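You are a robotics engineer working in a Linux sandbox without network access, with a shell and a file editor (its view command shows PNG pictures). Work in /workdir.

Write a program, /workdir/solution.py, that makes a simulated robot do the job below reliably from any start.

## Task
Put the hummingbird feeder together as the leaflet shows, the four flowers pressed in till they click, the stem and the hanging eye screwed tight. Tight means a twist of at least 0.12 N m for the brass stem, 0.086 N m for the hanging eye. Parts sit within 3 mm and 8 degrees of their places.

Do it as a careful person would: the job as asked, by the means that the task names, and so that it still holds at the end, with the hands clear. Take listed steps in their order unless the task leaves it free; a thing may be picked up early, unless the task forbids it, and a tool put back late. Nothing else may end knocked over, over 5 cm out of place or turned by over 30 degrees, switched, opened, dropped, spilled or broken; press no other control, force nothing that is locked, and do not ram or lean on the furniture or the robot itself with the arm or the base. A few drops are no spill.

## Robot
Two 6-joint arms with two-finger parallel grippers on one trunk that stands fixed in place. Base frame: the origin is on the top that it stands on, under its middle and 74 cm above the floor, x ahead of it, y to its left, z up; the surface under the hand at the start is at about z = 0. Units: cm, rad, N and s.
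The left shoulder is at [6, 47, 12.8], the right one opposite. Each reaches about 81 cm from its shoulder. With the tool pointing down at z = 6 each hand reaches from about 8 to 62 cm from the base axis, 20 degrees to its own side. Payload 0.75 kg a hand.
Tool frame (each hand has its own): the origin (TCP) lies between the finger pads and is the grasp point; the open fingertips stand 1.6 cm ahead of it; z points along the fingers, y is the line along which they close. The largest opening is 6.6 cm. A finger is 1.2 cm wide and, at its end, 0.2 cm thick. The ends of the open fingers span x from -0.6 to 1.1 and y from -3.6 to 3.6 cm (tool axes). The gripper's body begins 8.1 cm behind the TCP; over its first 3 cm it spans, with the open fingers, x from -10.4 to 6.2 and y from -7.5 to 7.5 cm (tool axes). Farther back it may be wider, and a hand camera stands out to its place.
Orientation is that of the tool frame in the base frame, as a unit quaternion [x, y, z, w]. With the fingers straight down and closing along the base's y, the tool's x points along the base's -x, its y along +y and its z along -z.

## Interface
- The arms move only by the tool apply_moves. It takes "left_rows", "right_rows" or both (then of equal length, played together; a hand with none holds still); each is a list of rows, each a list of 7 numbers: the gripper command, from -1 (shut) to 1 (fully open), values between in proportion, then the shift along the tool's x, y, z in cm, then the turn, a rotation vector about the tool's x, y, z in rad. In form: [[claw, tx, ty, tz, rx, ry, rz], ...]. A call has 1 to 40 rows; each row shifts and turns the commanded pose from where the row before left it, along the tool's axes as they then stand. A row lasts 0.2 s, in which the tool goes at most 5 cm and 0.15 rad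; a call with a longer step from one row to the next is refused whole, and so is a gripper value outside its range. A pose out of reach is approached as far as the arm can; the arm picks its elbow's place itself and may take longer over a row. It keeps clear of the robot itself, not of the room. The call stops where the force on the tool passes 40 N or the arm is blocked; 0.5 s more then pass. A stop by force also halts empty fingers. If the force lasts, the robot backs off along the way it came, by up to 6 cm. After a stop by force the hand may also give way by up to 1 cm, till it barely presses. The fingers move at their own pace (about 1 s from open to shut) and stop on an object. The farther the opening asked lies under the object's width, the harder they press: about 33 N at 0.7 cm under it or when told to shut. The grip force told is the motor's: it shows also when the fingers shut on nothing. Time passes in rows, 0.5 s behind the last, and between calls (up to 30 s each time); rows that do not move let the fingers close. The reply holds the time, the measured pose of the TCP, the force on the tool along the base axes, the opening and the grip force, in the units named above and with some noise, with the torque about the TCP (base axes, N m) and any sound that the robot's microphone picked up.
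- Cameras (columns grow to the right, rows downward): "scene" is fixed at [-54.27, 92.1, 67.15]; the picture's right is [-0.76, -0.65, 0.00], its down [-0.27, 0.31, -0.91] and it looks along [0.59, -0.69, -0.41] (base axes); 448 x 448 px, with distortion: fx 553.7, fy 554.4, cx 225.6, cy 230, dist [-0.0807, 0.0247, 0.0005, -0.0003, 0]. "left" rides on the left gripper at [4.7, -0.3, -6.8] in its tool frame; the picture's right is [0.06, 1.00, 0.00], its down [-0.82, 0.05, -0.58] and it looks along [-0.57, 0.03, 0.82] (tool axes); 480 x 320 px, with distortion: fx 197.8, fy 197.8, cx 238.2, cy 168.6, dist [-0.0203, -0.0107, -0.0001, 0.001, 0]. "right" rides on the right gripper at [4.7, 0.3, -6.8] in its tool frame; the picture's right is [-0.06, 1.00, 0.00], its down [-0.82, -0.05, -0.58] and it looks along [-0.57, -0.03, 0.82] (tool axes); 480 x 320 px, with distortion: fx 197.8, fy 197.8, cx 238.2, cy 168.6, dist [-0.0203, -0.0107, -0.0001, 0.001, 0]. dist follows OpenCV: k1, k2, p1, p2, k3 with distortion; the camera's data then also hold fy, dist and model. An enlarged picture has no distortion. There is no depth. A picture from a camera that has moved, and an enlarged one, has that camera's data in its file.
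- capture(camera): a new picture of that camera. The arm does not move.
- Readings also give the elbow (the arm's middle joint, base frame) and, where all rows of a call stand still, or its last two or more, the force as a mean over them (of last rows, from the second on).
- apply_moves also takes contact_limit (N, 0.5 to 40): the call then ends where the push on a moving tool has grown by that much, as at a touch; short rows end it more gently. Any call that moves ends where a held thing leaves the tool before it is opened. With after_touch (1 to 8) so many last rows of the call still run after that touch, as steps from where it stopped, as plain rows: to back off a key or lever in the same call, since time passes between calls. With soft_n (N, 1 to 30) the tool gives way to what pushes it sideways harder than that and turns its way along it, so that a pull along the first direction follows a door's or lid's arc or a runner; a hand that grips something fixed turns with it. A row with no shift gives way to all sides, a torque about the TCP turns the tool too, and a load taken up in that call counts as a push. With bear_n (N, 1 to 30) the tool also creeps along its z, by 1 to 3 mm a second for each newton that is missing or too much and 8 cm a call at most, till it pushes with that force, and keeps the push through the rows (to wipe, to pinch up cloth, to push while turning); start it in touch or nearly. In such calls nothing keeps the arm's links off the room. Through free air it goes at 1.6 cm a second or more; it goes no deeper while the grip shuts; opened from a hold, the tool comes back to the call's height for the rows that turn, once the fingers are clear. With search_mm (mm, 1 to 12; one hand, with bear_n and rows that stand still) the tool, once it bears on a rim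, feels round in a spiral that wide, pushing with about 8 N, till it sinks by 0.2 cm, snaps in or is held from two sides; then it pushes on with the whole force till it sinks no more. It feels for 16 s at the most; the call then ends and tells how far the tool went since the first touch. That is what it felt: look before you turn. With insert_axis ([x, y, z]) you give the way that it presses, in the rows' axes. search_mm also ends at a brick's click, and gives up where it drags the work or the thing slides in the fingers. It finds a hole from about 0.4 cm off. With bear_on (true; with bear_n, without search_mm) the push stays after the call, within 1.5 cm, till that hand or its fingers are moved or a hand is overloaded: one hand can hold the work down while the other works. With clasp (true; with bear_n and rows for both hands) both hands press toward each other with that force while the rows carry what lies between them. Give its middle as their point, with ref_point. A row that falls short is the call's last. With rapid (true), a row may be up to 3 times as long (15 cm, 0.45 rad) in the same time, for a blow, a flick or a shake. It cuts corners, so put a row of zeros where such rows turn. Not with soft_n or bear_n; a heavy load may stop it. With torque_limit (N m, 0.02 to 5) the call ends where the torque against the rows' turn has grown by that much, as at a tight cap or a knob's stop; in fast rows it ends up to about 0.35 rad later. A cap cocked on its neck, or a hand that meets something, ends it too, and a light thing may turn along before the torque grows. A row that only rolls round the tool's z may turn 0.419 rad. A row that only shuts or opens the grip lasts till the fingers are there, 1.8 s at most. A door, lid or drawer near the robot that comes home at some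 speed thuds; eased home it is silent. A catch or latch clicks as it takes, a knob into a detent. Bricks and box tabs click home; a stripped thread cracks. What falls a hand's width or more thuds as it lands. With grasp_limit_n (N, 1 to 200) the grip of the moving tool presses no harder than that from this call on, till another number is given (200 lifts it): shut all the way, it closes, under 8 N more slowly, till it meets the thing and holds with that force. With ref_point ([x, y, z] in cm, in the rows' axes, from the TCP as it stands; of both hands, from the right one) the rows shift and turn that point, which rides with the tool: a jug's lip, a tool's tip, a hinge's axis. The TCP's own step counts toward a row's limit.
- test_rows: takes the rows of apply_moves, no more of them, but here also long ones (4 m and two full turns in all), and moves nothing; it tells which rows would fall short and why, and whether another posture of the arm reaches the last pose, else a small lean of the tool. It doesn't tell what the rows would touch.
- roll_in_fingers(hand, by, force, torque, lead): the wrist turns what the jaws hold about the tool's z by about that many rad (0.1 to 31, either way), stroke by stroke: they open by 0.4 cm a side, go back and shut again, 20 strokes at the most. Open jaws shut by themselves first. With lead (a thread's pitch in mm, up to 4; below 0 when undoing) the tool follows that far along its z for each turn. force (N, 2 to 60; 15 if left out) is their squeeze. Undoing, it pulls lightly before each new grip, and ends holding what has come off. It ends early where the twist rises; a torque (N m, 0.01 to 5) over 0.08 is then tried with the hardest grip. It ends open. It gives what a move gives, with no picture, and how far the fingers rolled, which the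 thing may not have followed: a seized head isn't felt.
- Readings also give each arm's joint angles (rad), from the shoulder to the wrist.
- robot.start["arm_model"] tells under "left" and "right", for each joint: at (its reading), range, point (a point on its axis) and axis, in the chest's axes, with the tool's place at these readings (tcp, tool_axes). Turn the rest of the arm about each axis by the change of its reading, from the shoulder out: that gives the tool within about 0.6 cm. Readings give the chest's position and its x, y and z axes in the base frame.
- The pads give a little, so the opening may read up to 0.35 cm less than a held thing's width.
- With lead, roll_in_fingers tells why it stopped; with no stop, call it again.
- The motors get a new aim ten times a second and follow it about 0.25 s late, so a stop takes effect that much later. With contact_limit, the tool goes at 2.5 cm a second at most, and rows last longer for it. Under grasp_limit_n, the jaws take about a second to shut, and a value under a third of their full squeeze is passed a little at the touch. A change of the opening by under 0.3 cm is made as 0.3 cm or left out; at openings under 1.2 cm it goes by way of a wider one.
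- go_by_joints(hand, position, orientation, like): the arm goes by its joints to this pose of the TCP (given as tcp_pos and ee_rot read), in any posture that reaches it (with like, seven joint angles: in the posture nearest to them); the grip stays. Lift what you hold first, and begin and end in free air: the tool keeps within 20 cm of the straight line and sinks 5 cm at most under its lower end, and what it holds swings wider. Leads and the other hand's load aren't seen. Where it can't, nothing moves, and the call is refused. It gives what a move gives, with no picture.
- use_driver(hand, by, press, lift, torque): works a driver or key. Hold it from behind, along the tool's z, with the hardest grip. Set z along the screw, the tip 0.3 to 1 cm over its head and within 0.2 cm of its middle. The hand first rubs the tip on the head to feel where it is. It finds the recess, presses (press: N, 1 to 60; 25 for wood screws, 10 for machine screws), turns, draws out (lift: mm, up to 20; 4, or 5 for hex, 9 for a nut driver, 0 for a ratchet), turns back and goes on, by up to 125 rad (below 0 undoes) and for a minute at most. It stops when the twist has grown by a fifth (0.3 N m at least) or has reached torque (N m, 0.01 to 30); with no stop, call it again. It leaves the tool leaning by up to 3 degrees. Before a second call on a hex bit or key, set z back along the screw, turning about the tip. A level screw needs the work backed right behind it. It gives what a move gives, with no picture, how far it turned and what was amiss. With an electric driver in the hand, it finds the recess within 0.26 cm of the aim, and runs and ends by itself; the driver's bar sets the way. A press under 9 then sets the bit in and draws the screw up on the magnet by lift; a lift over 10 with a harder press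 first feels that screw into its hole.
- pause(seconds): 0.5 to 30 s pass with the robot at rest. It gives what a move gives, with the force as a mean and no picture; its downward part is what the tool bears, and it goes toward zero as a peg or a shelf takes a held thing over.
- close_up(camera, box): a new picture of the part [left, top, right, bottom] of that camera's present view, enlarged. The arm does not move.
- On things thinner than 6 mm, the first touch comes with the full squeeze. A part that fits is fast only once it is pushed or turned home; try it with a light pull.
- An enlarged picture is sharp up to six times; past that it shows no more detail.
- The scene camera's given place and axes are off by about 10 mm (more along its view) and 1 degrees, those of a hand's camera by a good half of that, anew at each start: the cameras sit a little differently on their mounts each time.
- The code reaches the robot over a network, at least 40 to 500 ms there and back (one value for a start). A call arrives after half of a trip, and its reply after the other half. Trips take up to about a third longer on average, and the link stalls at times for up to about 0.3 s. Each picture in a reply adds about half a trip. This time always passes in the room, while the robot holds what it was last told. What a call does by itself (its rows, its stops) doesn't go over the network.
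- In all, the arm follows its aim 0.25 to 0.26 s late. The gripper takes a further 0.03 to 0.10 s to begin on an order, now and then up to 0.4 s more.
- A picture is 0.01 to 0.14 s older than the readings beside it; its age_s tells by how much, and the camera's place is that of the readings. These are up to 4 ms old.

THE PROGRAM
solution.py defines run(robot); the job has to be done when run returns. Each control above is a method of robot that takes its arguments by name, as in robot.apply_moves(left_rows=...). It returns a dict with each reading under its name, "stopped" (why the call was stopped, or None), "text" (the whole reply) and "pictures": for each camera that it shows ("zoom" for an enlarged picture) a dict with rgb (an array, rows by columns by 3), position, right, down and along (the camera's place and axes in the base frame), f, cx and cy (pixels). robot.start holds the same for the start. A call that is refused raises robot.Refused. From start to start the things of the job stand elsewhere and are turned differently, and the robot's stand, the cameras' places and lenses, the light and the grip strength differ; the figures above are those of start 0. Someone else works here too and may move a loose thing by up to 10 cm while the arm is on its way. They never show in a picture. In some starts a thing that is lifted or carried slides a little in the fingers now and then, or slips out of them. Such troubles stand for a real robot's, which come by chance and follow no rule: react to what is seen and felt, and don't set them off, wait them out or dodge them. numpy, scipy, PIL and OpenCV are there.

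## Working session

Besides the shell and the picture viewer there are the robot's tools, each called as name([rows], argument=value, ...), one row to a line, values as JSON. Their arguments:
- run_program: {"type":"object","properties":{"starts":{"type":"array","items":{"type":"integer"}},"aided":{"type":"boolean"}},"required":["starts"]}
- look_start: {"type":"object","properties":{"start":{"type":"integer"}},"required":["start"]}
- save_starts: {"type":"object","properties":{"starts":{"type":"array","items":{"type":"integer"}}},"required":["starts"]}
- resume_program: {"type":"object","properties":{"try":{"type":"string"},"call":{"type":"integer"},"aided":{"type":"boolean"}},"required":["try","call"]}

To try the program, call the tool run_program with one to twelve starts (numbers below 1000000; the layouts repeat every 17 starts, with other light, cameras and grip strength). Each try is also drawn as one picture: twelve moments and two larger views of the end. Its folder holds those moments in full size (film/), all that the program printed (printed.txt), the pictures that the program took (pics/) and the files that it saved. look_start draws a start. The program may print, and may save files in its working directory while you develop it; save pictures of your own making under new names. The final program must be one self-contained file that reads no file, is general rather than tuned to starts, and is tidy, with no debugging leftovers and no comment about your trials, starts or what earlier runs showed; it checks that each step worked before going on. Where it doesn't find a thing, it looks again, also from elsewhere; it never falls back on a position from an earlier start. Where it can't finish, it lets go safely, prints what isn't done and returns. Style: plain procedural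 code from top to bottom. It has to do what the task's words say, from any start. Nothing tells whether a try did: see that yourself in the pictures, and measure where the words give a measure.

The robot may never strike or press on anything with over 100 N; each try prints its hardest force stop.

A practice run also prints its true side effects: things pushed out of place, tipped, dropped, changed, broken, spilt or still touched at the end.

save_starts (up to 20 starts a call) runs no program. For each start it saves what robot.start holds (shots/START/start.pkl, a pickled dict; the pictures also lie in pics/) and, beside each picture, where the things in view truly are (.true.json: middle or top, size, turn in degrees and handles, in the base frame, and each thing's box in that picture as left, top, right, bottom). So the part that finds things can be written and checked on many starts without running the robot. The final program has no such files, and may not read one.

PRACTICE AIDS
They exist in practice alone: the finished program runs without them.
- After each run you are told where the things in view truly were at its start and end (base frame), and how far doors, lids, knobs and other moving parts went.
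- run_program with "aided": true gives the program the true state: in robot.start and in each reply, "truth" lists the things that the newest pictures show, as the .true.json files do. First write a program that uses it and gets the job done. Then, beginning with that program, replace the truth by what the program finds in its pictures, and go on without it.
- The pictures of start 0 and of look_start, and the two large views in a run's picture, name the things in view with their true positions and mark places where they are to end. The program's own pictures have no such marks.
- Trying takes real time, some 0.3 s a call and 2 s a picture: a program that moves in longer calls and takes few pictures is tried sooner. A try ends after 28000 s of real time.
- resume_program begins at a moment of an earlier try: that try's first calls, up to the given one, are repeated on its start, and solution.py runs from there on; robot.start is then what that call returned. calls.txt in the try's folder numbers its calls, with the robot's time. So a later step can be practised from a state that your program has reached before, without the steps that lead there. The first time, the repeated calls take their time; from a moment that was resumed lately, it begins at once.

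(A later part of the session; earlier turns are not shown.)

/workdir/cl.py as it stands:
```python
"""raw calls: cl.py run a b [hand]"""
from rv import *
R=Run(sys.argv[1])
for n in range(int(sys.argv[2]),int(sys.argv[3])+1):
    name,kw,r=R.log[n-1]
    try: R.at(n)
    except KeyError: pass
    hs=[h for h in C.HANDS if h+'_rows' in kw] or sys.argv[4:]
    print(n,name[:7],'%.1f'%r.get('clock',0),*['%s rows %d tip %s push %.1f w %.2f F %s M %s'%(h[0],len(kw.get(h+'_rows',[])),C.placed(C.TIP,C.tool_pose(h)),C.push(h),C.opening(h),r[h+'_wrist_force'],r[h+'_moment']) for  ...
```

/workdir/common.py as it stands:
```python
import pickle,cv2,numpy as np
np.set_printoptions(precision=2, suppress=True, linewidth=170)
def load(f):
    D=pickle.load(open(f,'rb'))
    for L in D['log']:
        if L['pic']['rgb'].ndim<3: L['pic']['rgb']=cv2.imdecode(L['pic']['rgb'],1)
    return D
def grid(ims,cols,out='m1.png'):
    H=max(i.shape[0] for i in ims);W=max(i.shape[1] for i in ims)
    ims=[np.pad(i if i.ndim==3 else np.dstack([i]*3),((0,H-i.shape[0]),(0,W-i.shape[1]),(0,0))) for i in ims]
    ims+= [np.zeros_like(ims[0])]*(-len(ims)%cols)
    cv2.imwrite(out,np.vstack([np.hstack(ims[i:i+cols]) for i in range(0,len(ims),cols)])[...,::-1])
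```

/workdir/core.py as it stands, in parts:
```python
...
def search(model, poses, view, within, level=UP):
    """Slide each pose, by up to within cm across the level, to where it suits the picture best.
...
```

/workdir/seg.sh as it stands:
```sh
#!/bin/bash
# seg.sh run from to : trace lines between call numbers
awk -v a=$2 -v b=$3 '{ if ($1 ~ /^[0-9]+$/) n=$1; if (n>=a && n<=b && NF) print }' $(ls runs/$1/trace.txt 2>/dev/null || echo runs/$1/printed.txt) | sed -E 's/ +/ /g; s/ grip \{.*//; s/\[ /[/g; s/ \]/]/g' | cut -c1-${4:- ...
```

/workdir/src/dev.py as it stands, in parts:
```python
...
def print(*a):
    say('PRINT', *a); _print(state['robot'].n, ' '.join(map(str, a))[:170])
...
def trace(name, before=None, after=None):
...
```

View /workdir/m1.png

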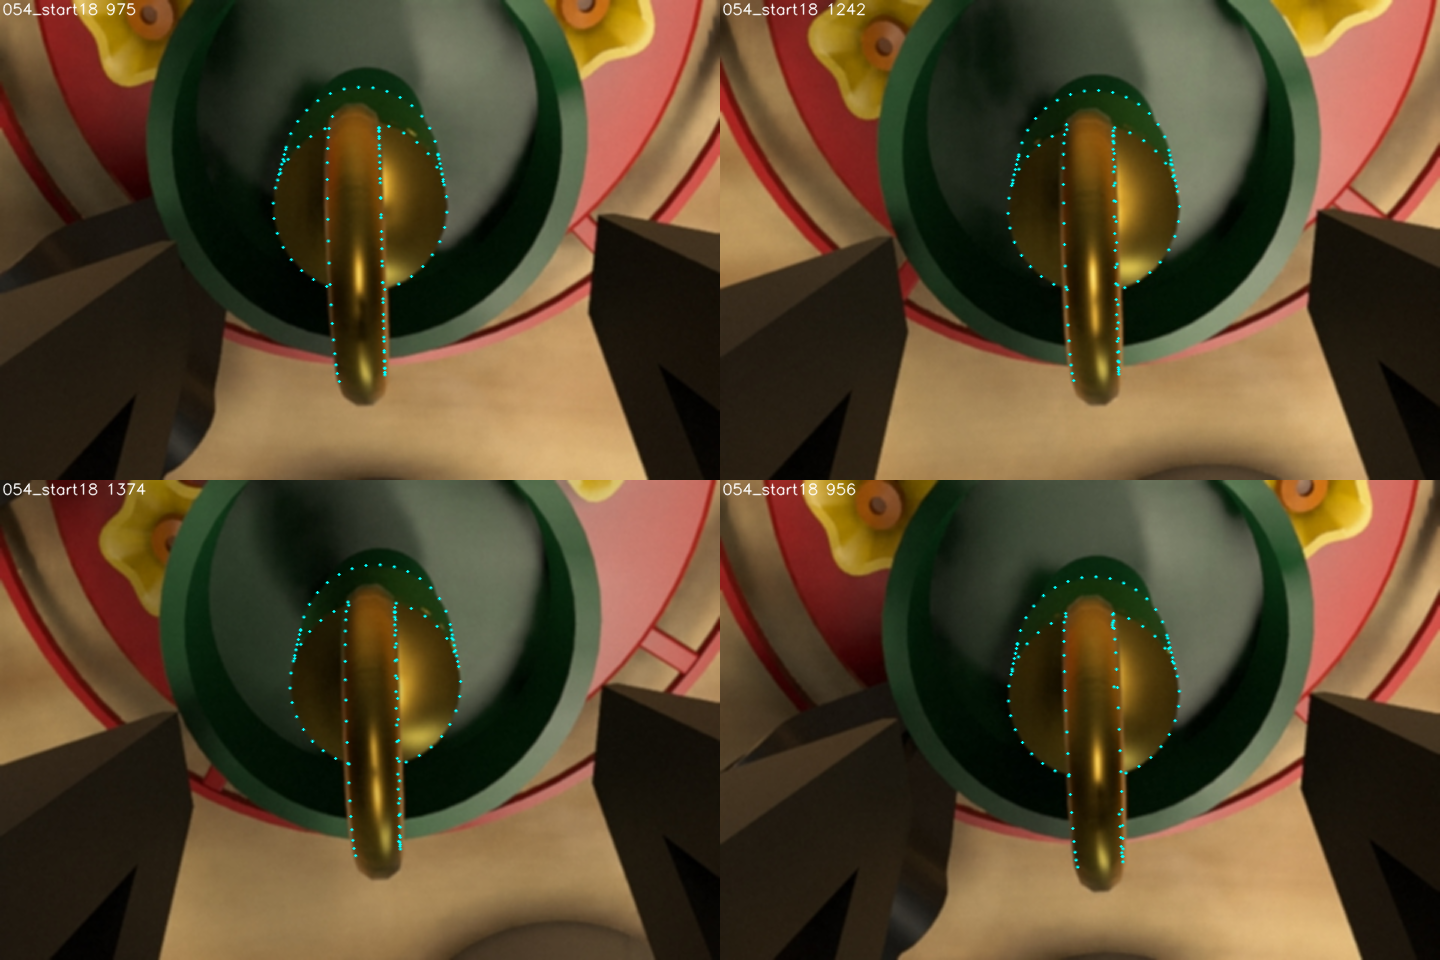

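```bash
cd /workdir; cat q10.py; head -c 2500 o1.txt; echo; for r in runs/03[345]_* runs/046_* runs/054_*; do awk -v r=$r '/set_flower/{s=1} /press_flower|fit_screw|free_hands/{s=0} s&&/heard/{print r, $0}' $r/trace.txt 2>/dev/null| cut -c1-120; done
```

```text
from rv import *
rows=[]
for run in sys.argv[1:]:
    R=Run(run); L=open('runs/%s/trace.txt'%run).read().splitlines()
    for i,l in enumerate(L):
        if 'enter flower' not in l: continue
        A=[m for m in L[i:i+6] if ' aim:' in m]; S=[m for m in L[i:i+7] if 'sink:' in m or 'stopped' in m]
        if not A or not S: continue
        n,m=int(A[0].split()[0]),int(S[0].split()[0])
        if 'stopped' in S[0]: m-=1
        R.at(n); ev={e[1]:e[2] for e in R.events(n)}
        part=[p for p in C.state['parts'] if 'held' in p][0]; hand=part['hand']; t0=C.tool_pose(hand)
        held=C.compose(C.inverse(t0),ev['sight_held']); goal=ev['aim']
        T=R.log[n-1][2]['truth']; F=min((t for t in T if 'flower' in t['name']),key=lambda t:np.linalg.norm(t['centre']-ev['sight_held'][0]),default={'centre':np.full(3,np.nan)}); K=[t for t in T if 'cover' in t['name']]
        ve=(C.middle_of(C.single('flower'),ev['sight_held'])-F['centre'])[:2]-((ev['sight_feeder'][0]-K[0]['centre'])[:2] if K else np.nan)
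        R.at(m); p=C.compose(C.tool_pose(hand),held); g=C.compose(goal,held); tip=C.placed(C.TIP,C.tool_pose(hand))
        k=m+1
        while 'bear' and abs(R.log[k-1][2].get(hand+'_grip_width',9)-R.log[m-1][2][hand+'_grip_width'])<0.5 and k<m+4: k+=1
        R.at(k-1); tip=C.placed(C.TIP,C.tool_pose(hand)); R.at(k); kick=C.placed(C.TIP,C.tool_pose(hand))-tip
        e=(p[0]-g[0])[:2]
        print(run,m,hand[0],'exec %.2f'%np.linalg.norm(e),'tot %.2f'%np.linalg.norm(e-ve),'z %.2f'%(3.2+p[0][2]-g[0][2]),'tilt %.1f'%np.degrees(C.tipped(p)),'kick',kick,S[0].split()[3],*[h for j in range(m-1,k+2) for h in R.log[j][2]['heard']])
035_start0 346 r exec 0.34 tot 0.46 z 2.40 tilt 1.6 kick [ 0.01  0.01 -0.01] True
035_start0 412 r exec 0.16 tot 0.26 z 2.41 tilt 1.7 kick [ 0.    0.   -0.02] True
035_start0 530 l exec 0.30 tot 0.30 z 2.36 tilt 1.8 kick [ 0.01 -0.01  0.01] True
035_start0 644 r exec 0.24 tot 0.28 z 2.55 tilt 1.1 kick [-0.    0.01 -0.04] True
035_start1 188 r exec 0.20 tot 0.21 z 3.20 tilt 0.2 kick [0. 0. 0.] False
035_start1 266 r exec 0.46 tot 0.47 z 2.48 tilt 1.0 kick [-0.01  0.02  0.01] True
035_start1 332 r exec 0.18 tot 0.17 z 2.44 tilt 0.2 kick [-0.01  0.   -0.03] True
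035_start1 399 r exec 0.23 tot 0.18 z 2.39 tilt 0.5 kick [-0.01 -0.   -0.01] True
035_start11 199 r exec 0.28 tot 0.29 z 2.55 tilt 1.1 kick [0.04 0.01 0.  ] True
035_start11 260 r exec 0.27 tot 0.35 z 2.42 tilt 1.3 kick [ 0.    0.01 -0.01] True
035_start11 318 r exec 0.14 tot 0.12 z 2.54 tilt 0.3 kick [-0.08  0.01 -0.01] True
035_start11 434 r exec 0.29 tot 0.15 z 3.07 tilt 0.2 kick [0. 0. 0.] False
035_start14 315 r exec 0.08 tot 0.12 z 2.54 tilt 1.0 kick [-0.02 -0.12 -0.22] True
035_start14 377 r exec 0.36 tot 0.42 z 2.39 tilt 2.0 kick [ 0.03  0.03 -0.02] True
035_start14 438 r exec 0.10 tot 0.12 z 2.56 tilt 0.3 kick [-0.01  0.01 -0.04] True
035_start14 514 l exec 0.16 tot 0.18 z 2.85 tilt 0.8 kick [0. 0. 0.] False
035_start15 235 r exec 0.13 tot 0.24 z 2.44 tilt 1.1 kick [ 0.01  0.   -0.02] True
035_start15 296 r exec 0.19 tot 0.27 z 2.51 tilt 1.8 kick [-0.01  0.01 -0.04] True
035_start15 360 r exec 0.22 tot 0.17 z 2.46 tilt 1.5 kick [ 0.25 -0.04  0.04] True
035_start15 423 r exec 0.15 tot 0.19 z 2.52 tilt 0.5 kick [-0.01  0.02 -0.1 ] True
035_start3 184 r exec 0.22 tot 0.21 z 2.44 tilt 0.8 kick [ 0.    0.01 -0.01] True
035_start3 245 r exec 0.10 tot 0.22 z 2.56 tilt 1.2 kick [-0.01  0.   -0.01] True
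035_start3 302 r exec 0.06 tot 0.13 z 2.50 tilt 0.3 kick [-0.01 -0.   -0.01] True
035_start3 357 r exec 0.14 tot 0.12 z 2.45 tilt 0.4 kick [-0.01  0.01  0.  ] True
046_start10 283 r exec 0.34 tot 0.36 z 2.38 tilt 2.0 kick [0.05 0.   0.  ] True
046_start10 362 r exec 0.04 tot 0.10 z 3.01 tilt 0.6 kick [0.32 1.25 2.96] stopped heard: pop, thud, thud heard: thud
046_start10 458 l exec 0.28 tot 0.36 z 2.48 tilt 1.4 kick [ 0.    0.1  -0.16] True
046_start12 272 r exec 0.12 tot 0.14 z 2.50 tilt 0.8 kick [-0.   -0.06 -0.07] True
046_start12 337 l exec 0.22 tot 0.29 z 2.51 tilt 0.7 kick [-0.05 -0.02 -0.02] True
046_start12 403 l exec 0.16 tot 0.22 z 2.39 tilt 1.0 kick [ 0.    0.01 -0.03] True
046_start12 467 l
runs/046_start10  363   699    heard: pop, thud, thud
runs/046_start13  302   492   heard: snap
runs/054_start27  406   708   heard: snap
```

```bash
cd /workdir; python3 q10.py $(cd runs; ls -d 035_* 046_* 054_*) > o1.txt 2>&1; grep -v True o1.txt | cut -c1-130; wc -l o1.txt; awk '/True/{print $9}' o1.txt | sort | uniq -c | awk '{printf "%s:%s ", $2, $1}'; echo; awk '/True/{printf "%.1f\n", $5}' o1.txt | sort | uniq -c | awk '{printf "%s:%s ", $2, $1}'
```

```text
035_start1 188 r exec 0.20 tot 0.21 z 3.20 tilt 0.2 kick [0. 0. 0.] False
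035_start11 434 r exec 0.29 tot 0.15 z 3.07 tilt 0.2 kick [0. 0. 0.] False
035_start14 514 l exec 0.16 tot 0.18 z 2.85 tilt 0.8 kick [0. 0. 0.] False
046_start10 362 r exec 0.04 tot 0.10 z 3.01 tilt 0.6 kick [0.32 1.25 2.96] stopped heard: pop, thud, thud heard: thud
046_start13 301 r exec 0.07 tot 0.06 z 2.58 tilt 0.5 kick [-0.02 -0.01 -0.05] False heard: snap
054_start18 366 r exec 0.33 tot 0.31 z 3.19 tilt 0.8 kick [0. 0. 0.] False
054_start19 520 r exec 0.17 tot nan z 2.82 tilt 1.6 kick [0. 0. 0.] False
054_start21 495 l exec 0.17 tot 0.27 z 3.16 tilt 0.2 kick [0. 0. 0.] False
054_start27 668 r exec 0.27 tot 1.25 z 2.88 tilt 0.6 kick [0. 0. 0.] False
054_start27 1167 r exec 0.17 tot 1.29 z 2.67 tilt 0.4 kick [-0.04 -0.01 -0.07] False
104 o1.txt
2.30:1 2.36:2 2.38:1 2.39:5 2.40:3 2.41:6 2.42:5 2.43:1 2.44:6 2.45:3 2.46:6 2.47:2 2.48:8 2.49:6 2.50:7 2.51:4 2.52:6 2.53:2 2.54:4 2.55:7 2.56:5 2.57:4 
0.1:28 0.2:44 0.3:20 0.4:1 0.5:1 
```

```bash
cd /workdir; ./seg.sh 054_start27 385 410; python3 cl.py 054_start27 393 408; ./seg.sh 046_start13 285 305;  python3 cl.py 046_start13 296 304
```

```text
 389 687 sight_held: 0.71 flower [26.28 -0.22 6.29] t1 | true t1 err [0.28 0.08 0.09] held [0.53 -0.04 2.81] ax [-0.14 0.01]
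 389 687 sight_feeder: 0.65 cover [19.73 -1.23 3.61] t0 | true t0 err [0.23 -0.03 0.11] lean [-0.01 -0.01]
 389 687 aim: move [1.92 -0.14 -1.8] true z -1.90
 405 708 sink: True gap -0.09 R tip [24.44 -0.71 3.88] push -0.9 w 2.65
 406 708 heard: snap
 407 712 set_flower =====
 407 712 take flower
393 apply_m 693.5 r rows 2 tip [24.54 -0.17  6.52] push 2.1 w 2.65 F [1.4, 5.3, 2.2] M [-0.3, 0.03, -0.01] 
394 apply_m 694.7 r rows 2 tip [24.54 -0.19  6.49] push 3.5 w 2.65 F [0.9, -0.1, 3.7] M [-0.06, 0.12, -0.03] 
395 apply_m 695.9 r rows 2 tip [24.53 -0.2   6.38] push 1.6 w 2.65 F [-2.1, -4.6, 2.2] M [-0.1, -0.07, 0.0] 
396 apply_m 697.1 r rows 2 tip [24.62 -0.27  6.15] push 2.3 w 2.65 F [-0.8, -2.9, 2.4] M [0.12, 0.04, 0.01] 
397 apply_m 698.3 r rows 2 tip [24.6  -0.37  5.83] push -0.1 w 2.65 F [-2.6, -6.7, 0.1] M [0.28, -0.1, 0.08] 
398 apply_m 699.5 r rows 2 tip [24.58 -0.36  5.63] push 2.2 w 2.65 F [-2.4, -5.4, 3.1] M [-0.1, -0.01, 0.01] 
399 apply_m 700.7 r rows 2 tip [24.52 -0.4   5.36] push 1.8 w 2.65 F [-1.2, -4.2, 3.0] M [-0.34, 0.04, 0.01] 
400 apply_m 701.9 r rows 2 tip [24.49 -0.52  4.95] push 1.1 w 2.65 F [-3.4, -6.3, 2.5] M [-0.18, 0.16, -0.03] 
401 apply_m 703.1 r rows 2 tip [24.5  -0.49  4.84] push 1.3 w 2.65 F [-1.4, -5.2, 2.4] M [-0.16, 0.13, -0.01] 
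402 apply_m 704.3 r rows 2 tip [24.43 -0.47  4.61] push 0.3 w 2.65 F [-3.3, -7.4, 1.2] M [0.07, -0.14, 0.06] 
403 apply_m 705.7 r rows 2 tip [24.53 -0.58  4.28] push -0.7 w 2.65 F [-3.0, -8.0, 0.2] M [0.15, -0.07, 0.01] 
404 apply_m 706.9 r rows 2 tip [24.5  -0.56  4.2 ] push 2.4 w 2.65 F [-0.8, -2.9, 3.5] M [-0.31, 0.08, 0.03] 
405 apply_m 708.1 r rows 2 tip [24.44 -0.71  3.88] push -0.9 w 2.65 F [-4.5, -12.1, 0.3] M [0.34, -0.14, 0.01] 
406 apply_m 710.0 r rows 1 tip [24.71 -0.55  4.37] push 3.1 w 4.75 F [0.2, 3.4, 3.1] M [-0.24, 0.01, 0.0] heard: snap 
407 apply_m 711.8 r rows 5 tip [24.52 -0.77  9.72] push -6.9 w 4.75 F [0.5, -0.3, -7.7] M [0.34, -0.17, 0.03] 
408 apply_m 713.0 r rows 1 tip [24.53 -0.75  9.8 ] push -6.3 w 4.75 F [-0.4, 0.1, -6.9] M [0.26, -0.19, 0.03] 
 287 474 sight_held: 0.77 flower [22.1 1.06 6.28] t1 | true t2 err [0.9 0.06 -0.02] held [0.29 -0.05 2.71] ax [-0.03 0.02]
 287 474 sight_feeder: 0.63 cover [19.31 -0.31 3.27] t1 | true t0 err [0.81 0.09 -0.23] lean [0. -0.01]
 287 474 aim: move [1.7 -0. -2.16] true z -1.90
 301 492 sink: False gap 0.08 R tip [23.89 1. 3.56] push 10.0 w 2.70
 302 492 heard: snap
 304 496 set_flower =====
 304 496 take flower
296 apply_m 486.4 r rows 2 tip [23.89  1.    3.61] push 1.5 w 2.70 F [-1.9, -7.4, 2.5] M [0.1, 0.0, 0.0] 
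297 apply_m 487.5 r rows 2 tip [23.89  1.    3.6 ] push 5.0 w 2.70 F [0.0, -3.2, 5.9] M [-0.22, 0.09, -0.04] 
298 apply_m 488.6 r rows 2 tip [23.89  0.98  3.58] push 1.0 w 2.70 F [-4.9, -15.3, 2.8] M [0.35, -0.09, 0.01] 
299 apply_m 489.7 r rows 2 tip [23.89  0.99  3.57] push 4.5 w 2.70 F [-3.5, -7.4, 5.8] M [0.01, 0.02, -0.03] 
300 apply_m 490.8 r rows 2 tip [23.9   0.99  3.56] push 5.4 w 2.70 F [-2.1, -5.4, 6.6] M [-0.16, 0.08, 0.0] 
301 apply_m 491.8 r rows 2 tip [23.89  1.    3.56] push 10.0 w 2.70 F [0.7, 3.9, 10.0] M [-0.26, 0.1, -0.02] 
302 apply_m 492.7 r rows 1 tip [23.88  0.95  3.51] push -0.5 w 2.70 F [-5.4, -13.7, 1.1] M [0.28, -0.17, -0.03] heard: snap 
303 apply_m 494.2 r rows 1 tip [23.86  0.94  3.45] push 1.5 w 4.80 F [-2.9, -3.6, 2.8] M [-0.35, 0.01, -0.04] 
304 apply_m 495.7 r rows 4 tip [23.76  0.7   6.85] push -6.4 w 4.80 F [-0.6, 0.6, -7.1] M [0.32, -0.11, 0.04] 
```

```bash
cd /workdir; ./seg.sh 035_start14 495 535 130; python3 cl.py 035_start14 507 515 | cut -c1-90; ./seg.sh 054_start19 500 545 130;  python3 cl.py 054_start19 512 521 | cut -c1-90
```

```text
 495 870 sight_held: 0.77 flower [16.47 4.37 6.25] t7 | true t8 err [0.17 -0.23 -0.05] held [-0.22 0.23 2.73] ax [0.31 -0.08]
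 495 870 sight_feeder: 0.67 cover [16.97 2.19 3.47] t0 | true t0 err [0.17 -0.21 -0.03] lean [0. -0.]
 495 870 aim: move [2.64 0.27 -1.92] true z -1.70
 514 894 sink: False gap 0.35 L tip [14.72 6.59 4.18] push 10.7 w 2.59
 518 897 sight_held: 0.77 flower [16.11 4.35 7.07] t3 | true t5 err [0.31 -0.25 -0.03] held [-0.27 0.13 2.48] ax [0.3 -0.04]
 518 897 sight_feeder: 0.66 cover [16.99 2.17 3.49] t0 | true t0 err [0.19 -0.23 -0.01] lean [0. 0.]
 518 897 aim: move [2.35 -0.14 -2.73] true z -2.70
507 apply_m 886.1 l rows 2 tip [14.77  6.39  5.06] push 1.1 w 2.59 F [-1.5, 4.6, 1.8] M [-
508 apply_m 887.3 l rows 2 tip [14.76  6.47  4.78] push 1.1 w 2.59 F [-2.1, 8.2, 2.0] M [-
509 apply_m 888.4 l rows 2 tip [14.74  6.53  4.49] push 0.3 w 2.59 F [-2.5, 7.4, 1.1] M [-
510 apply_m 889.6 l rows 2 tip [14.72  6.58  4.21] push 0.6 w 2.59 F [-2.7, 8.4, 1.4] M [-
511 apply_m 890.7 l rows 2 tip [14.72  6.59  4.18] push 3.4 w 2.59 F [1.0, 0.6, 4.0] M [0.
512 apply_m 891.9 l rows 2 tip [14.72  6.58  4.18] push 6.3 w 2.59 F [-1.7, 8.4, 7.6] M [-
513 apply_m 893.0 l rows 2 tip [14.72  6.59  4.18] push 8.4 w 2.59 F [-2.0, 9.9, 9.4] M [-
514 apply_m 894.1 l rows 2 tip [14.72  6.59  4.18] push 10.7 w 2.59 F [-0.9, 7.2, 12.1] M 
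515 apply_m 895.5 l rows 3 tip [14.87  6.12  6.95] push 1.0 w 2.59 F [4.4, -17.4, -0.2] M 
 503 997 sight_held: 0.76 flower [21.58 1.72 6.52] t7 | true t0 err [0.88 6.42 3.12] held [-0.48 0.21 2.79] ax [0.38 -0.09]
 503 997 sight_feeder: 0.68 cover [19.75 0.06 3.47] t1 | true t0 err [-0.45 0.06 -0.03] lean [-0.02 0.01]
 503 997 aim: move [3.04 -0.08 -2.1] true z 0.90
 520 1017 sink: False gap 0.32 R tip [24.78 0.75 4.41] push 10.2 w 2.70
 524 1020 sight_held: 0.78 flower [21.97 1.33 6.13] t2 | true t0 err [1.27 6.03 2.73] held [-0.44 0.18 2.78] ax [0.37 -0.1]
 524 1020 sight_feeder: 0.65 cover [19.78 0.06 3.4] t1 | true t0 err [-0.42 0.06 -0.1] lean [-0.01 0.01]
 524 1020 aim: move [2.47 0.2 -1.82] true z 0.90
 538 1037 sink: False gap 0.44 R tip [24.65 0.79 4.38] push 10.7 w 2.70
 542 1039 sight_held: 0.79 flower [21.68 1.27 5.89] t2 | true t0 err [0.98 5.97 2.49] held [-0.43 0.23 2.77] ax [0.36 -0.11]
 542 1039 sight_feeder: 0.64 cover [19.73 -0.06 3.46] t1 | true t0 err [-0.47 -0.06 -0.04] lean [-0.02 -0.]
 542 1039 aim: move [2.81 0.05 -1.48] true z 0.90
512 apply_m 1008.9 r rows 2 tip [24.7   0.75  5.15] push 1.3 w 2.70 F [-1.0, -8.4, 1.9] M 
513 apply_m 1009.9 r rows 2 tip [24.69  0.76  4.95] push 3.7 w 2.70 F [-1.1, 0.2, 4.2] M [
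514 apply_m 1011.0 r rows 2 tip [24.65  0.58  4.47] push -0.7 w 2.70 F [-1.9, -11.6, 0.4] 
515 apply_m 1012.0 r rows 2 tip [24.65  0.55  4.43] push 4.2 w 2.70 F [-0.6, 2.0, 4.5] M [
516 apply_m 1013.1 r rows 2 tip [24.69  0.64  4.43] push 8.8 w 2.70 F [-0.9, 1.9, 9.3] M [
517 apply_m 1014.1 r rows 2 tip [24.73  0.67  4.42] push 9.3 w 2.70 F [-1.2, 2.1, 9.8] M [
518 apply_m 1015.2 r rows 2 tip [24.74  0.68  4.42] push 5.9 w 2.70 F [-3.4, -11.5, 7.1] M
519 apply_m 1016.2 r rows 2 tip [24.76  0.69  4.42] push 9.2 w 2.70 F [-2.6, -7.1, 10.9] M
520 apply_m 1017.3 r rows 2 tip [24.78  0.75  4.41] push 10.2 w 2.70 F [-3.4, -11.0, 11.8]
521 apply_m 1018.8 r rows 4 tip [24.69  0.94  6.33] push -2.3 w 2.70 F [1.9, 13.6, -3.8] M
```

```bash
cd /workdir; echo ---19; ./seg.sh 054_start19 200 275 135; echo; ./seg.sh 054_start19 385 420 135; echo ---21;  ./seg.sh 054_start21 370 440 135
```

```text
---19
 201 369 sink: True gap -0.14 R tip [20.26 -4.51 3.71] push -1.2 w 2.67
 203 373 press_flower =====
 209 380 sight_feeder: 0.64 cover [19.88 0.25 3.28] t0 | true t0 err [-0.32 0.25 -0.22] lean [-0.01 0.]
 209 380 sight_standing: 0.87 flower [20.37 -4.49 3.53] t0 | true t0 err [-0.33 0.11 0.03]
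 223 397 heard: snap
 224 399 sink: False gap 0.98 R tip [20.39 -4.51 4.51] push 10.7 w 0.00
 226 401 set_flower =====
 226 401 take flower
 232 415 PRINT Setback: the flower is not where it was
 232 415 free_hands =====
 238 436 look_around =====

 396 754 sink: False gap 0.95 R tip [8.25 -22.72 0.84] push 12.3 w 2.67
 399 758 put_down: flower [7.72 -22.35 0.92] t53 | true t0 err [-4.08 -4.15 -0.18]
 399 758 take flower
 406 774 identify: right 1.68 flower [6.47 -21.51 0.97] t54 | true t0 err [-5.33 -3.31 -0.13]
 409 780 sight_standing: 0.84 flower [6.45 -21.49 0.96] t54 | true t0 err [-5.35 -3.29 -0.14]
 416 789 sink: True gap 0.06 R tip [6.76 -21.44 1.07] push 1.6 w 4.76
 417 790 PRINT Setback: the fingers do not hold the flower as they should
 417 790 free_hands =====
---21
 371 536 press_flower =====
 377 543 sight_feeder: 0.65 cover [19.63 0.14 3.29] t1 | true t0 err [0.03 -0.06 -0.21] lean [-0.01 0.]
 377 543 sight_standing: 0.85 flower [15.26 -1.71 3.44] t0 | true t0 err [-0.04 -0.11 -0.06]
 388 554 heard: snap
 389 556 sink: False gap 0.93 R tip [15.23 -1.74 4.36] push 14.9 w 0.00
 392 559 set_flower =====
 392 559 take flower
 392 559 nudge flower
 392 559 PRINT Setback: no hand can get at the flower
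 392 559 free_hands =====
 397 573 look_around =====
```

```bash
cd /workdir; echo ---25; ./seg.sh 054_start25 50 75 135; ./seg.sh 054_start25 185 240 135; ./seg.sh 054_start25 1330 1400 135; echo ---23; ./seg.sh 054_start23 705 765 135;  ./seg.sh 054_start23 955 975 135
```

```text
---25
 52 132 take_stock: cover0[26 31] dish0[22 3] moat0[42 11] stem0[29 -17] flower0[17 -34] flower0[39 -10] flower0[37 -16] flower0[36 4] 
 52 132 set_dish =====
 52 132 choose_site: [22. 2.5 0.]
 52 132 fit_cover =====
 52 132 take cover
 56 161 identify: left 1.01 cover [26.11 31.2 1.41] t0 | true t0 err [-0.39 -0.1 0.01]
 58 162 sight_standing: 0.63 cover [26.18 31.18 1.33] t0 | true t0 err [-0.32 -0.12 -0.07]
 66 172 sink: True gap 0.06 L tip [26.07 31.19 1.43] push 6.2 w 5.59
 69 175 stopped: stopped in row 3 (left hand): the held thing left the tool; the commanded pose is now the 
 69 176 PRINT While lifting: the left arm was stopped: stopped in row 3 (left hand): the held thing left the tool; the commanded pose i
 187 327 heard: snap
 188 329 sink: False gap 0.95 R tip [22.36 -2.27 4.5] push 11.1 w 0.00
 192 333 set_flower =====
 192 333 take flower
 198 344 PRINT Setback: the flower is not where it was
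 198 344 free_hands =====
 203 361 look_around =====
1333 2038 twist: 0.17 R tip [22.92 2.12 17.01] push 8.5 w 0.41 other 21
1334 2039 twist: 0.25 R tip [22.91 2.11 17.] push 6.2 w 0.41 other 22
1335 2040 twist: 0.29 R tip [22.92 2.1 17.] push 2.8 w 0.41 other 22
1336 2041 twist: 0.23 R tip [22.91 2.09 17.] push 8.9 w 0.41 other 21
1343 2049 PRINT Setback: the left arm finds no way
1343 2049 free_hands =====
1350 2078 PRINT The feeder is put together.
---23
 714 1065 sink: True gap 0.05 R tip [20.68 0.82 5.6] push 3.7 w 4.61
 716 1067 twist: 0.00 R tip [20.79 0.89 5.61] push 0.5 w 2.39 other 20
 717 1068 twist: 0.17 R tip [20.88 0.87 5.61] push 1.9 w 2.39 other 19
 718 1069 twist: 0.13 R tip [20.8 0.8 5.64] push 0.3 w 2.39 other 18
 719 1070 twist: 0.15 R tip [20.97 0.76 5.65] push 0.4 w 2.31 other 20
 720 1072 twist: 0.04 R tip [21.15 0.75 5.63] push 1.2 w 2.25 other 19
 721 1072 stopped: stopped in row 2 (right hand): the held thing left the tool; the commanded pose is now the
 721 1073 PRINT Setback: the right arm was stopped: stopped in row 2 (right hand): the held thing left the tool; the commanded pose is 
 721 1073 free_hands =====
 730 1101 look_around =====
 962 1477 sink: True gap -0.03 R tip [23.83 -19.75 2.] push 2.4 w 3.93
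 964 1478 stopped: stopped in row 3 (right hand): the held thing left the tool; the commanded pose is now the
 964 1480 PRINT While lifting: the right arm was stopped: stopped in row 3 (right hand): the held thing left the tool; the commanded po
 972 1489 identify: right 1.44 eye [25.66 -19.19 2.03] t102 | true t105 err [0.16 -0.09 -0.27]
 975 1494 sight_standing: 0.70 eye [25.64 -19.2 2.32] t102 | true t105 err [0.14 -0.1 0.02]
```

```bash
cd /workdir; grep -n "take_stock\|look_around:" runs/054_start21/trace.txt runs/054_start19/trace.txt | cut -c1-230; ./seg.sh 054_start21 440 480 135; python3 cl.py 054_start19 414 419 | cut -c1-100; python3 rv.py 054_start19 406 409 054_start21 377
```

```text
runs/054_start21/trace.txt:1:  52   126  take_stock: cover0[24 30] dish1[34  3] moat1[ 41 -23] stem0[ 29 -17] flower0[8 3] flower0[ 31 -37] flower0[21  3] flower0[ 12 -20] eye86[ 17 -16]
runs/054_start21/trace.txt:95: 449   692  look_around: cover0[20  0] dish0[20  0] flower0[21 -4] flower0[18  5] flower0[15 -2] moat1[ 41 -23] stem1[ 29 -17] flower1[8 3] eye86[ 17 -16]
runs/054_start19/trace.txt:1:  52   130  take_stock: cover1[27 27] dish0[27  3] moat1[44 -4] stem0[ 30 -21] flower1[ 25 -41] flower1[ 49 -17] flower180[ 30 -10] flower47[ 11 -19] eye102[ 34 -31]
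runs/054_start19/trace.txt:51: 290   560  look_around: cover0[20  0] dish0[20  0] flower0[20 -5] moat0[44 -4] stem0[ 30 -21] flower180[ 45 -11] flower179[ 30 -10] flower44[ 12 -19] eye102[ 34 -31]
runs/054_start19/trace.txt:88: 475   933  look_around: cover0[20  0] dish0[20  0] flower0[21 -5] flower0[15 -1] moat1[44 -4] stem0[ 30 -21] flower180[ 45 -11] flower58[  5 -20] eye101[ 34 -31]
 449 692 sight_feeder: 0.77 cover [19.54 0.26 3.19] t1 | true t0 err [-0.06 0.06 -0.31] lean [-0.01 0.01]
 449 692 look_around: cover0[20 0] dish0[20 0] flower0[21 -4] flower0[18 5] flower0[15 -2] moat1[41 -23] stem1[29 -17] flower1[8 3] eye
 449 692 set_flower =====
 449 692 take flower
 454 716 identify: left 1.55 flower [7.8 3.25 1.04] t1 | true t0 err [0.1 -0.05 -0.06]
 457 718 sight_standing: 0.85 flower [7.83 3.24 1.03] t2 | true t0 err [0.13 -0.06 -0.07]
 464 726 sink: True gap -0.05 L tip [7.58 3.33 1.23] push 2.1 w 4.81
 468 728 sight_held: 0.82 flower [7.99 2.76 4.1] t3 | true t6 err [0.09 -0.04 -0.1] held [-0.51 0.13 2.49] ax [0.43 -0.01]
 468 728 take: L tip [7.64 2.74 4.19] push -0.1 w 2.69 True skew -0.45 foot [-0.51 0.13 2.49]
 468 728 enter flower
 474 737 sight_held: 0.82 flower [26.75 3.7 6.31] t3 | true t3 err [0.05 -0. 0.01] held [-0.58 0.07 2.48] ax [0.48 -0.03]
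 474 737 sight_feeder: 0.71 cover [19.62 0.1 3.45] t0 | true t0 err [0.02 -0.1 -0.05] lean [0. 0.]
 474 737 aim: move [3.37 0.13 -2.01] true z -1.90
414 apply_m 786.5 r rows 2 tip [  6.9  -21.34   1.41] push 2.9 w 4.76 F [-1.2, -1.6, 4.2] M [0.02, -
415 apply_m 787.7 r rows 2 tip [  6.8  -21.44   1.09] push 4.7 w 4.76 F [0.6, -0.1, 5.7] M [0.02, 0.
416 apply_m 788.8 r rows 2 tip [  6.76 -21.44   1.07] push 1.6 w 4.76 F [1.7, 0.6, 1.6] M [0.06, 0.2
417 apply_m 790.2 r rows 1 tip [  6.74 -21.54   1.03] push 0.9 w 0.00 F [-1.6, -1.6, 1.9] M [0.07, 0
418 apply_m 792.1 r rows 6 tip [  8.13 -22.83   6.81] push -7.1 w 0.00 F [-1.1, 3.4, -10.1] M [0.12,
419 apply_m 793.1 l rows 1 tip [32.46 38.39 24.18] push -0.6 w 6.61 F [-2.5, 1.6, -2.9] M [-0.1, -0.
```

View /workdir/m1.png

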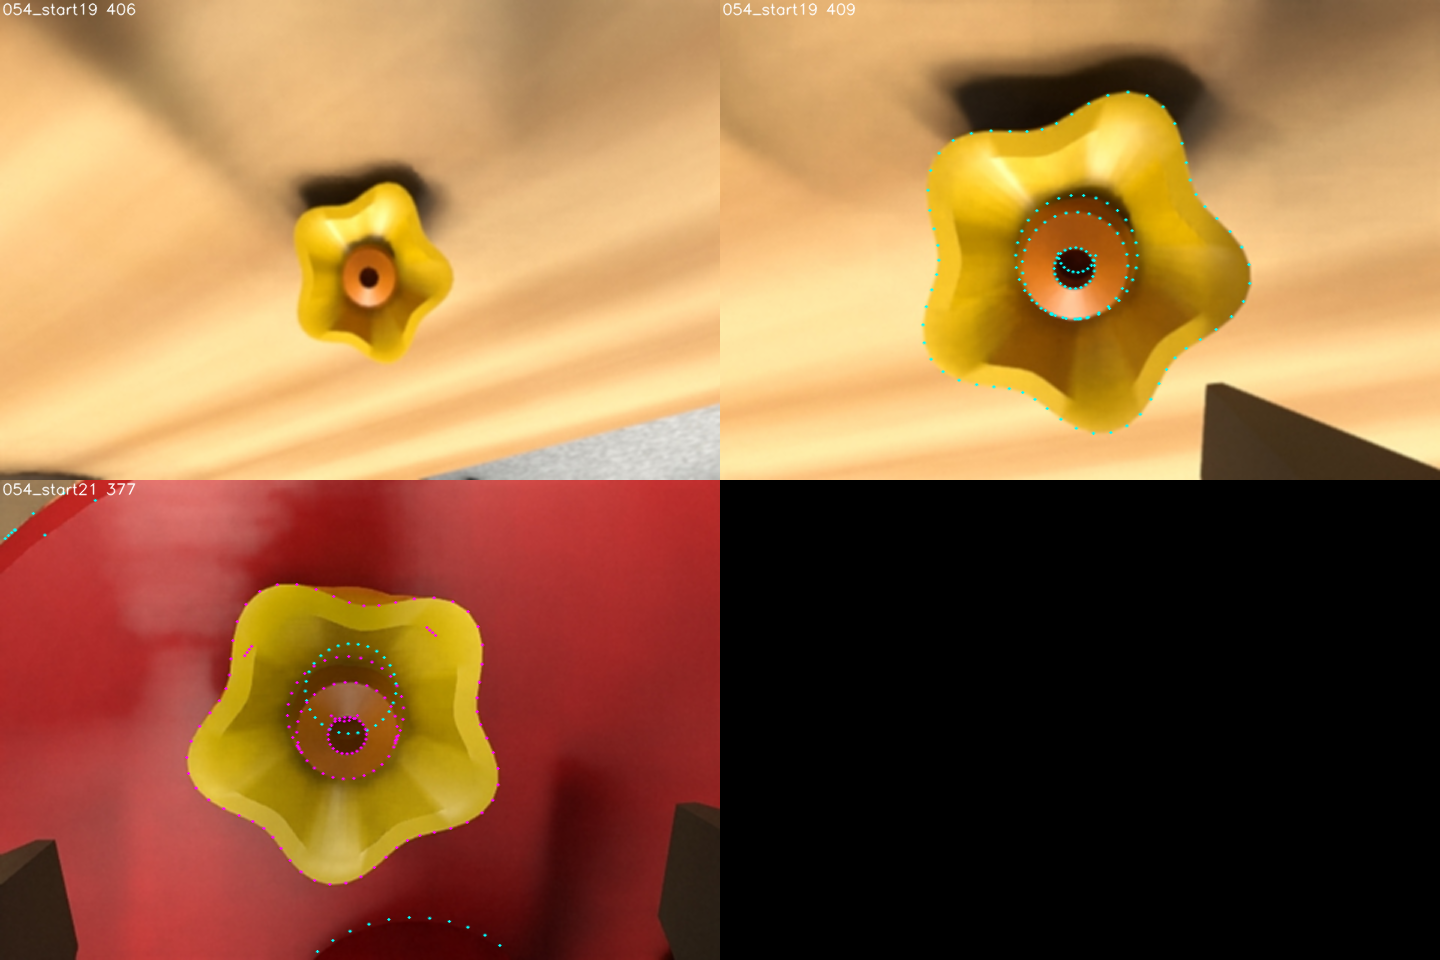

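```bash
cd /workdir; cat > q11.py <<'E'
import re,glob,sys,numpy as np
e=[];F=[]
for f in sorted(sum([glob.glob('runs/%s_*/trace.txt'%r) for r in sys.argv[1:]],[])):
    L=open(f).read().splitlines(); ff=[]
    for i,l in enumerate(L):
        m=re.search(r'aim: move \[(.*)\] true z (\S+)',l)
        if m:
            d=float(m[1].split()[2])-float(m[2])
            if abs(d)<0.8: e.append(d)
        if 'heard: snap' in l:
            p=[re.search(r'push (\S+)',x) for x in L[i-1:i+2] if 'sink:' in x or 'bear:' in x]
            ff.append(max([float(x[1]) for x in p],default=0))
    print(f[5:-10],ff,end='; ')
e=np.array(e); print('\n',len(e),e.mean().round(2),e.std().round(2),np.percentile(e,[0,5,25,50,75,95,100]).round(2))
E
python3 q11.py 035 046 054
```

```text
035_start0 [12.2, 11.4, 10.1, 11.2]; 035_start1 [11.4, 11.0, 12.7, 15.0]; 035_start11 [11.1, 10.9, 18.0, 14.8]; 035_start14 [11.9, 13.6, 11.1, 11.2]; 035_start15 [10.5, 13.0, 14.2, 10.9]; 035_start3 [11.6, 13.4, 11.6, 11.4]; 046_start10 [12.1, 10.6]; 046_start12 [13.5, 11.1, 11.3, 11.4]; 046_start13 [11.9, 11.3, 10.0, 15.9]; 046_start4 [13.7, 11.5, 11.1, 12.1]; 046_start5 [10.9, 11.4, 19.5, 10.0]; 046_start6 [13.6, 11.4, 11.4, 16.6]; 046_start8 [10.4, 12.5, 15.1, 12.4]; 046_start9 [11.6, 11.2, 13.3, 15.4]; 054_start17 [12.2, 10.5, 17.6, 11.4]; 054_start18 [10.3, 11.3, 12.0, 12.2]; 054_start19 [10.7, 11.2, 13.6, 18.9]; 054_start20 [10.6, 13.4, 10.8, 10.2]; 054_start21 [11.6, 10.6, 14.9, 11.5]; 054_start22 [11.4, 12.9, 11.3, 14.2]; 054_start23 [10.2, 11.1, 12.6, 12.1]; 054_start24 [15.4, 11.8, 14.6, 10.2]; 054_start25 [11.1, 11.0, 11.8, 12.0]; 054_start26 [14.8, 14.1, 13.4, 12.1]; 054_start27 [11.7, 12.1, -0.9]; 054_start28 [13.8, 10.0, 10.5, 16.5]; 
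 114 -0.07 0.12 [-0.54 -0.26 -0.13 -0.06 -0.02  0.1   0.38]
```

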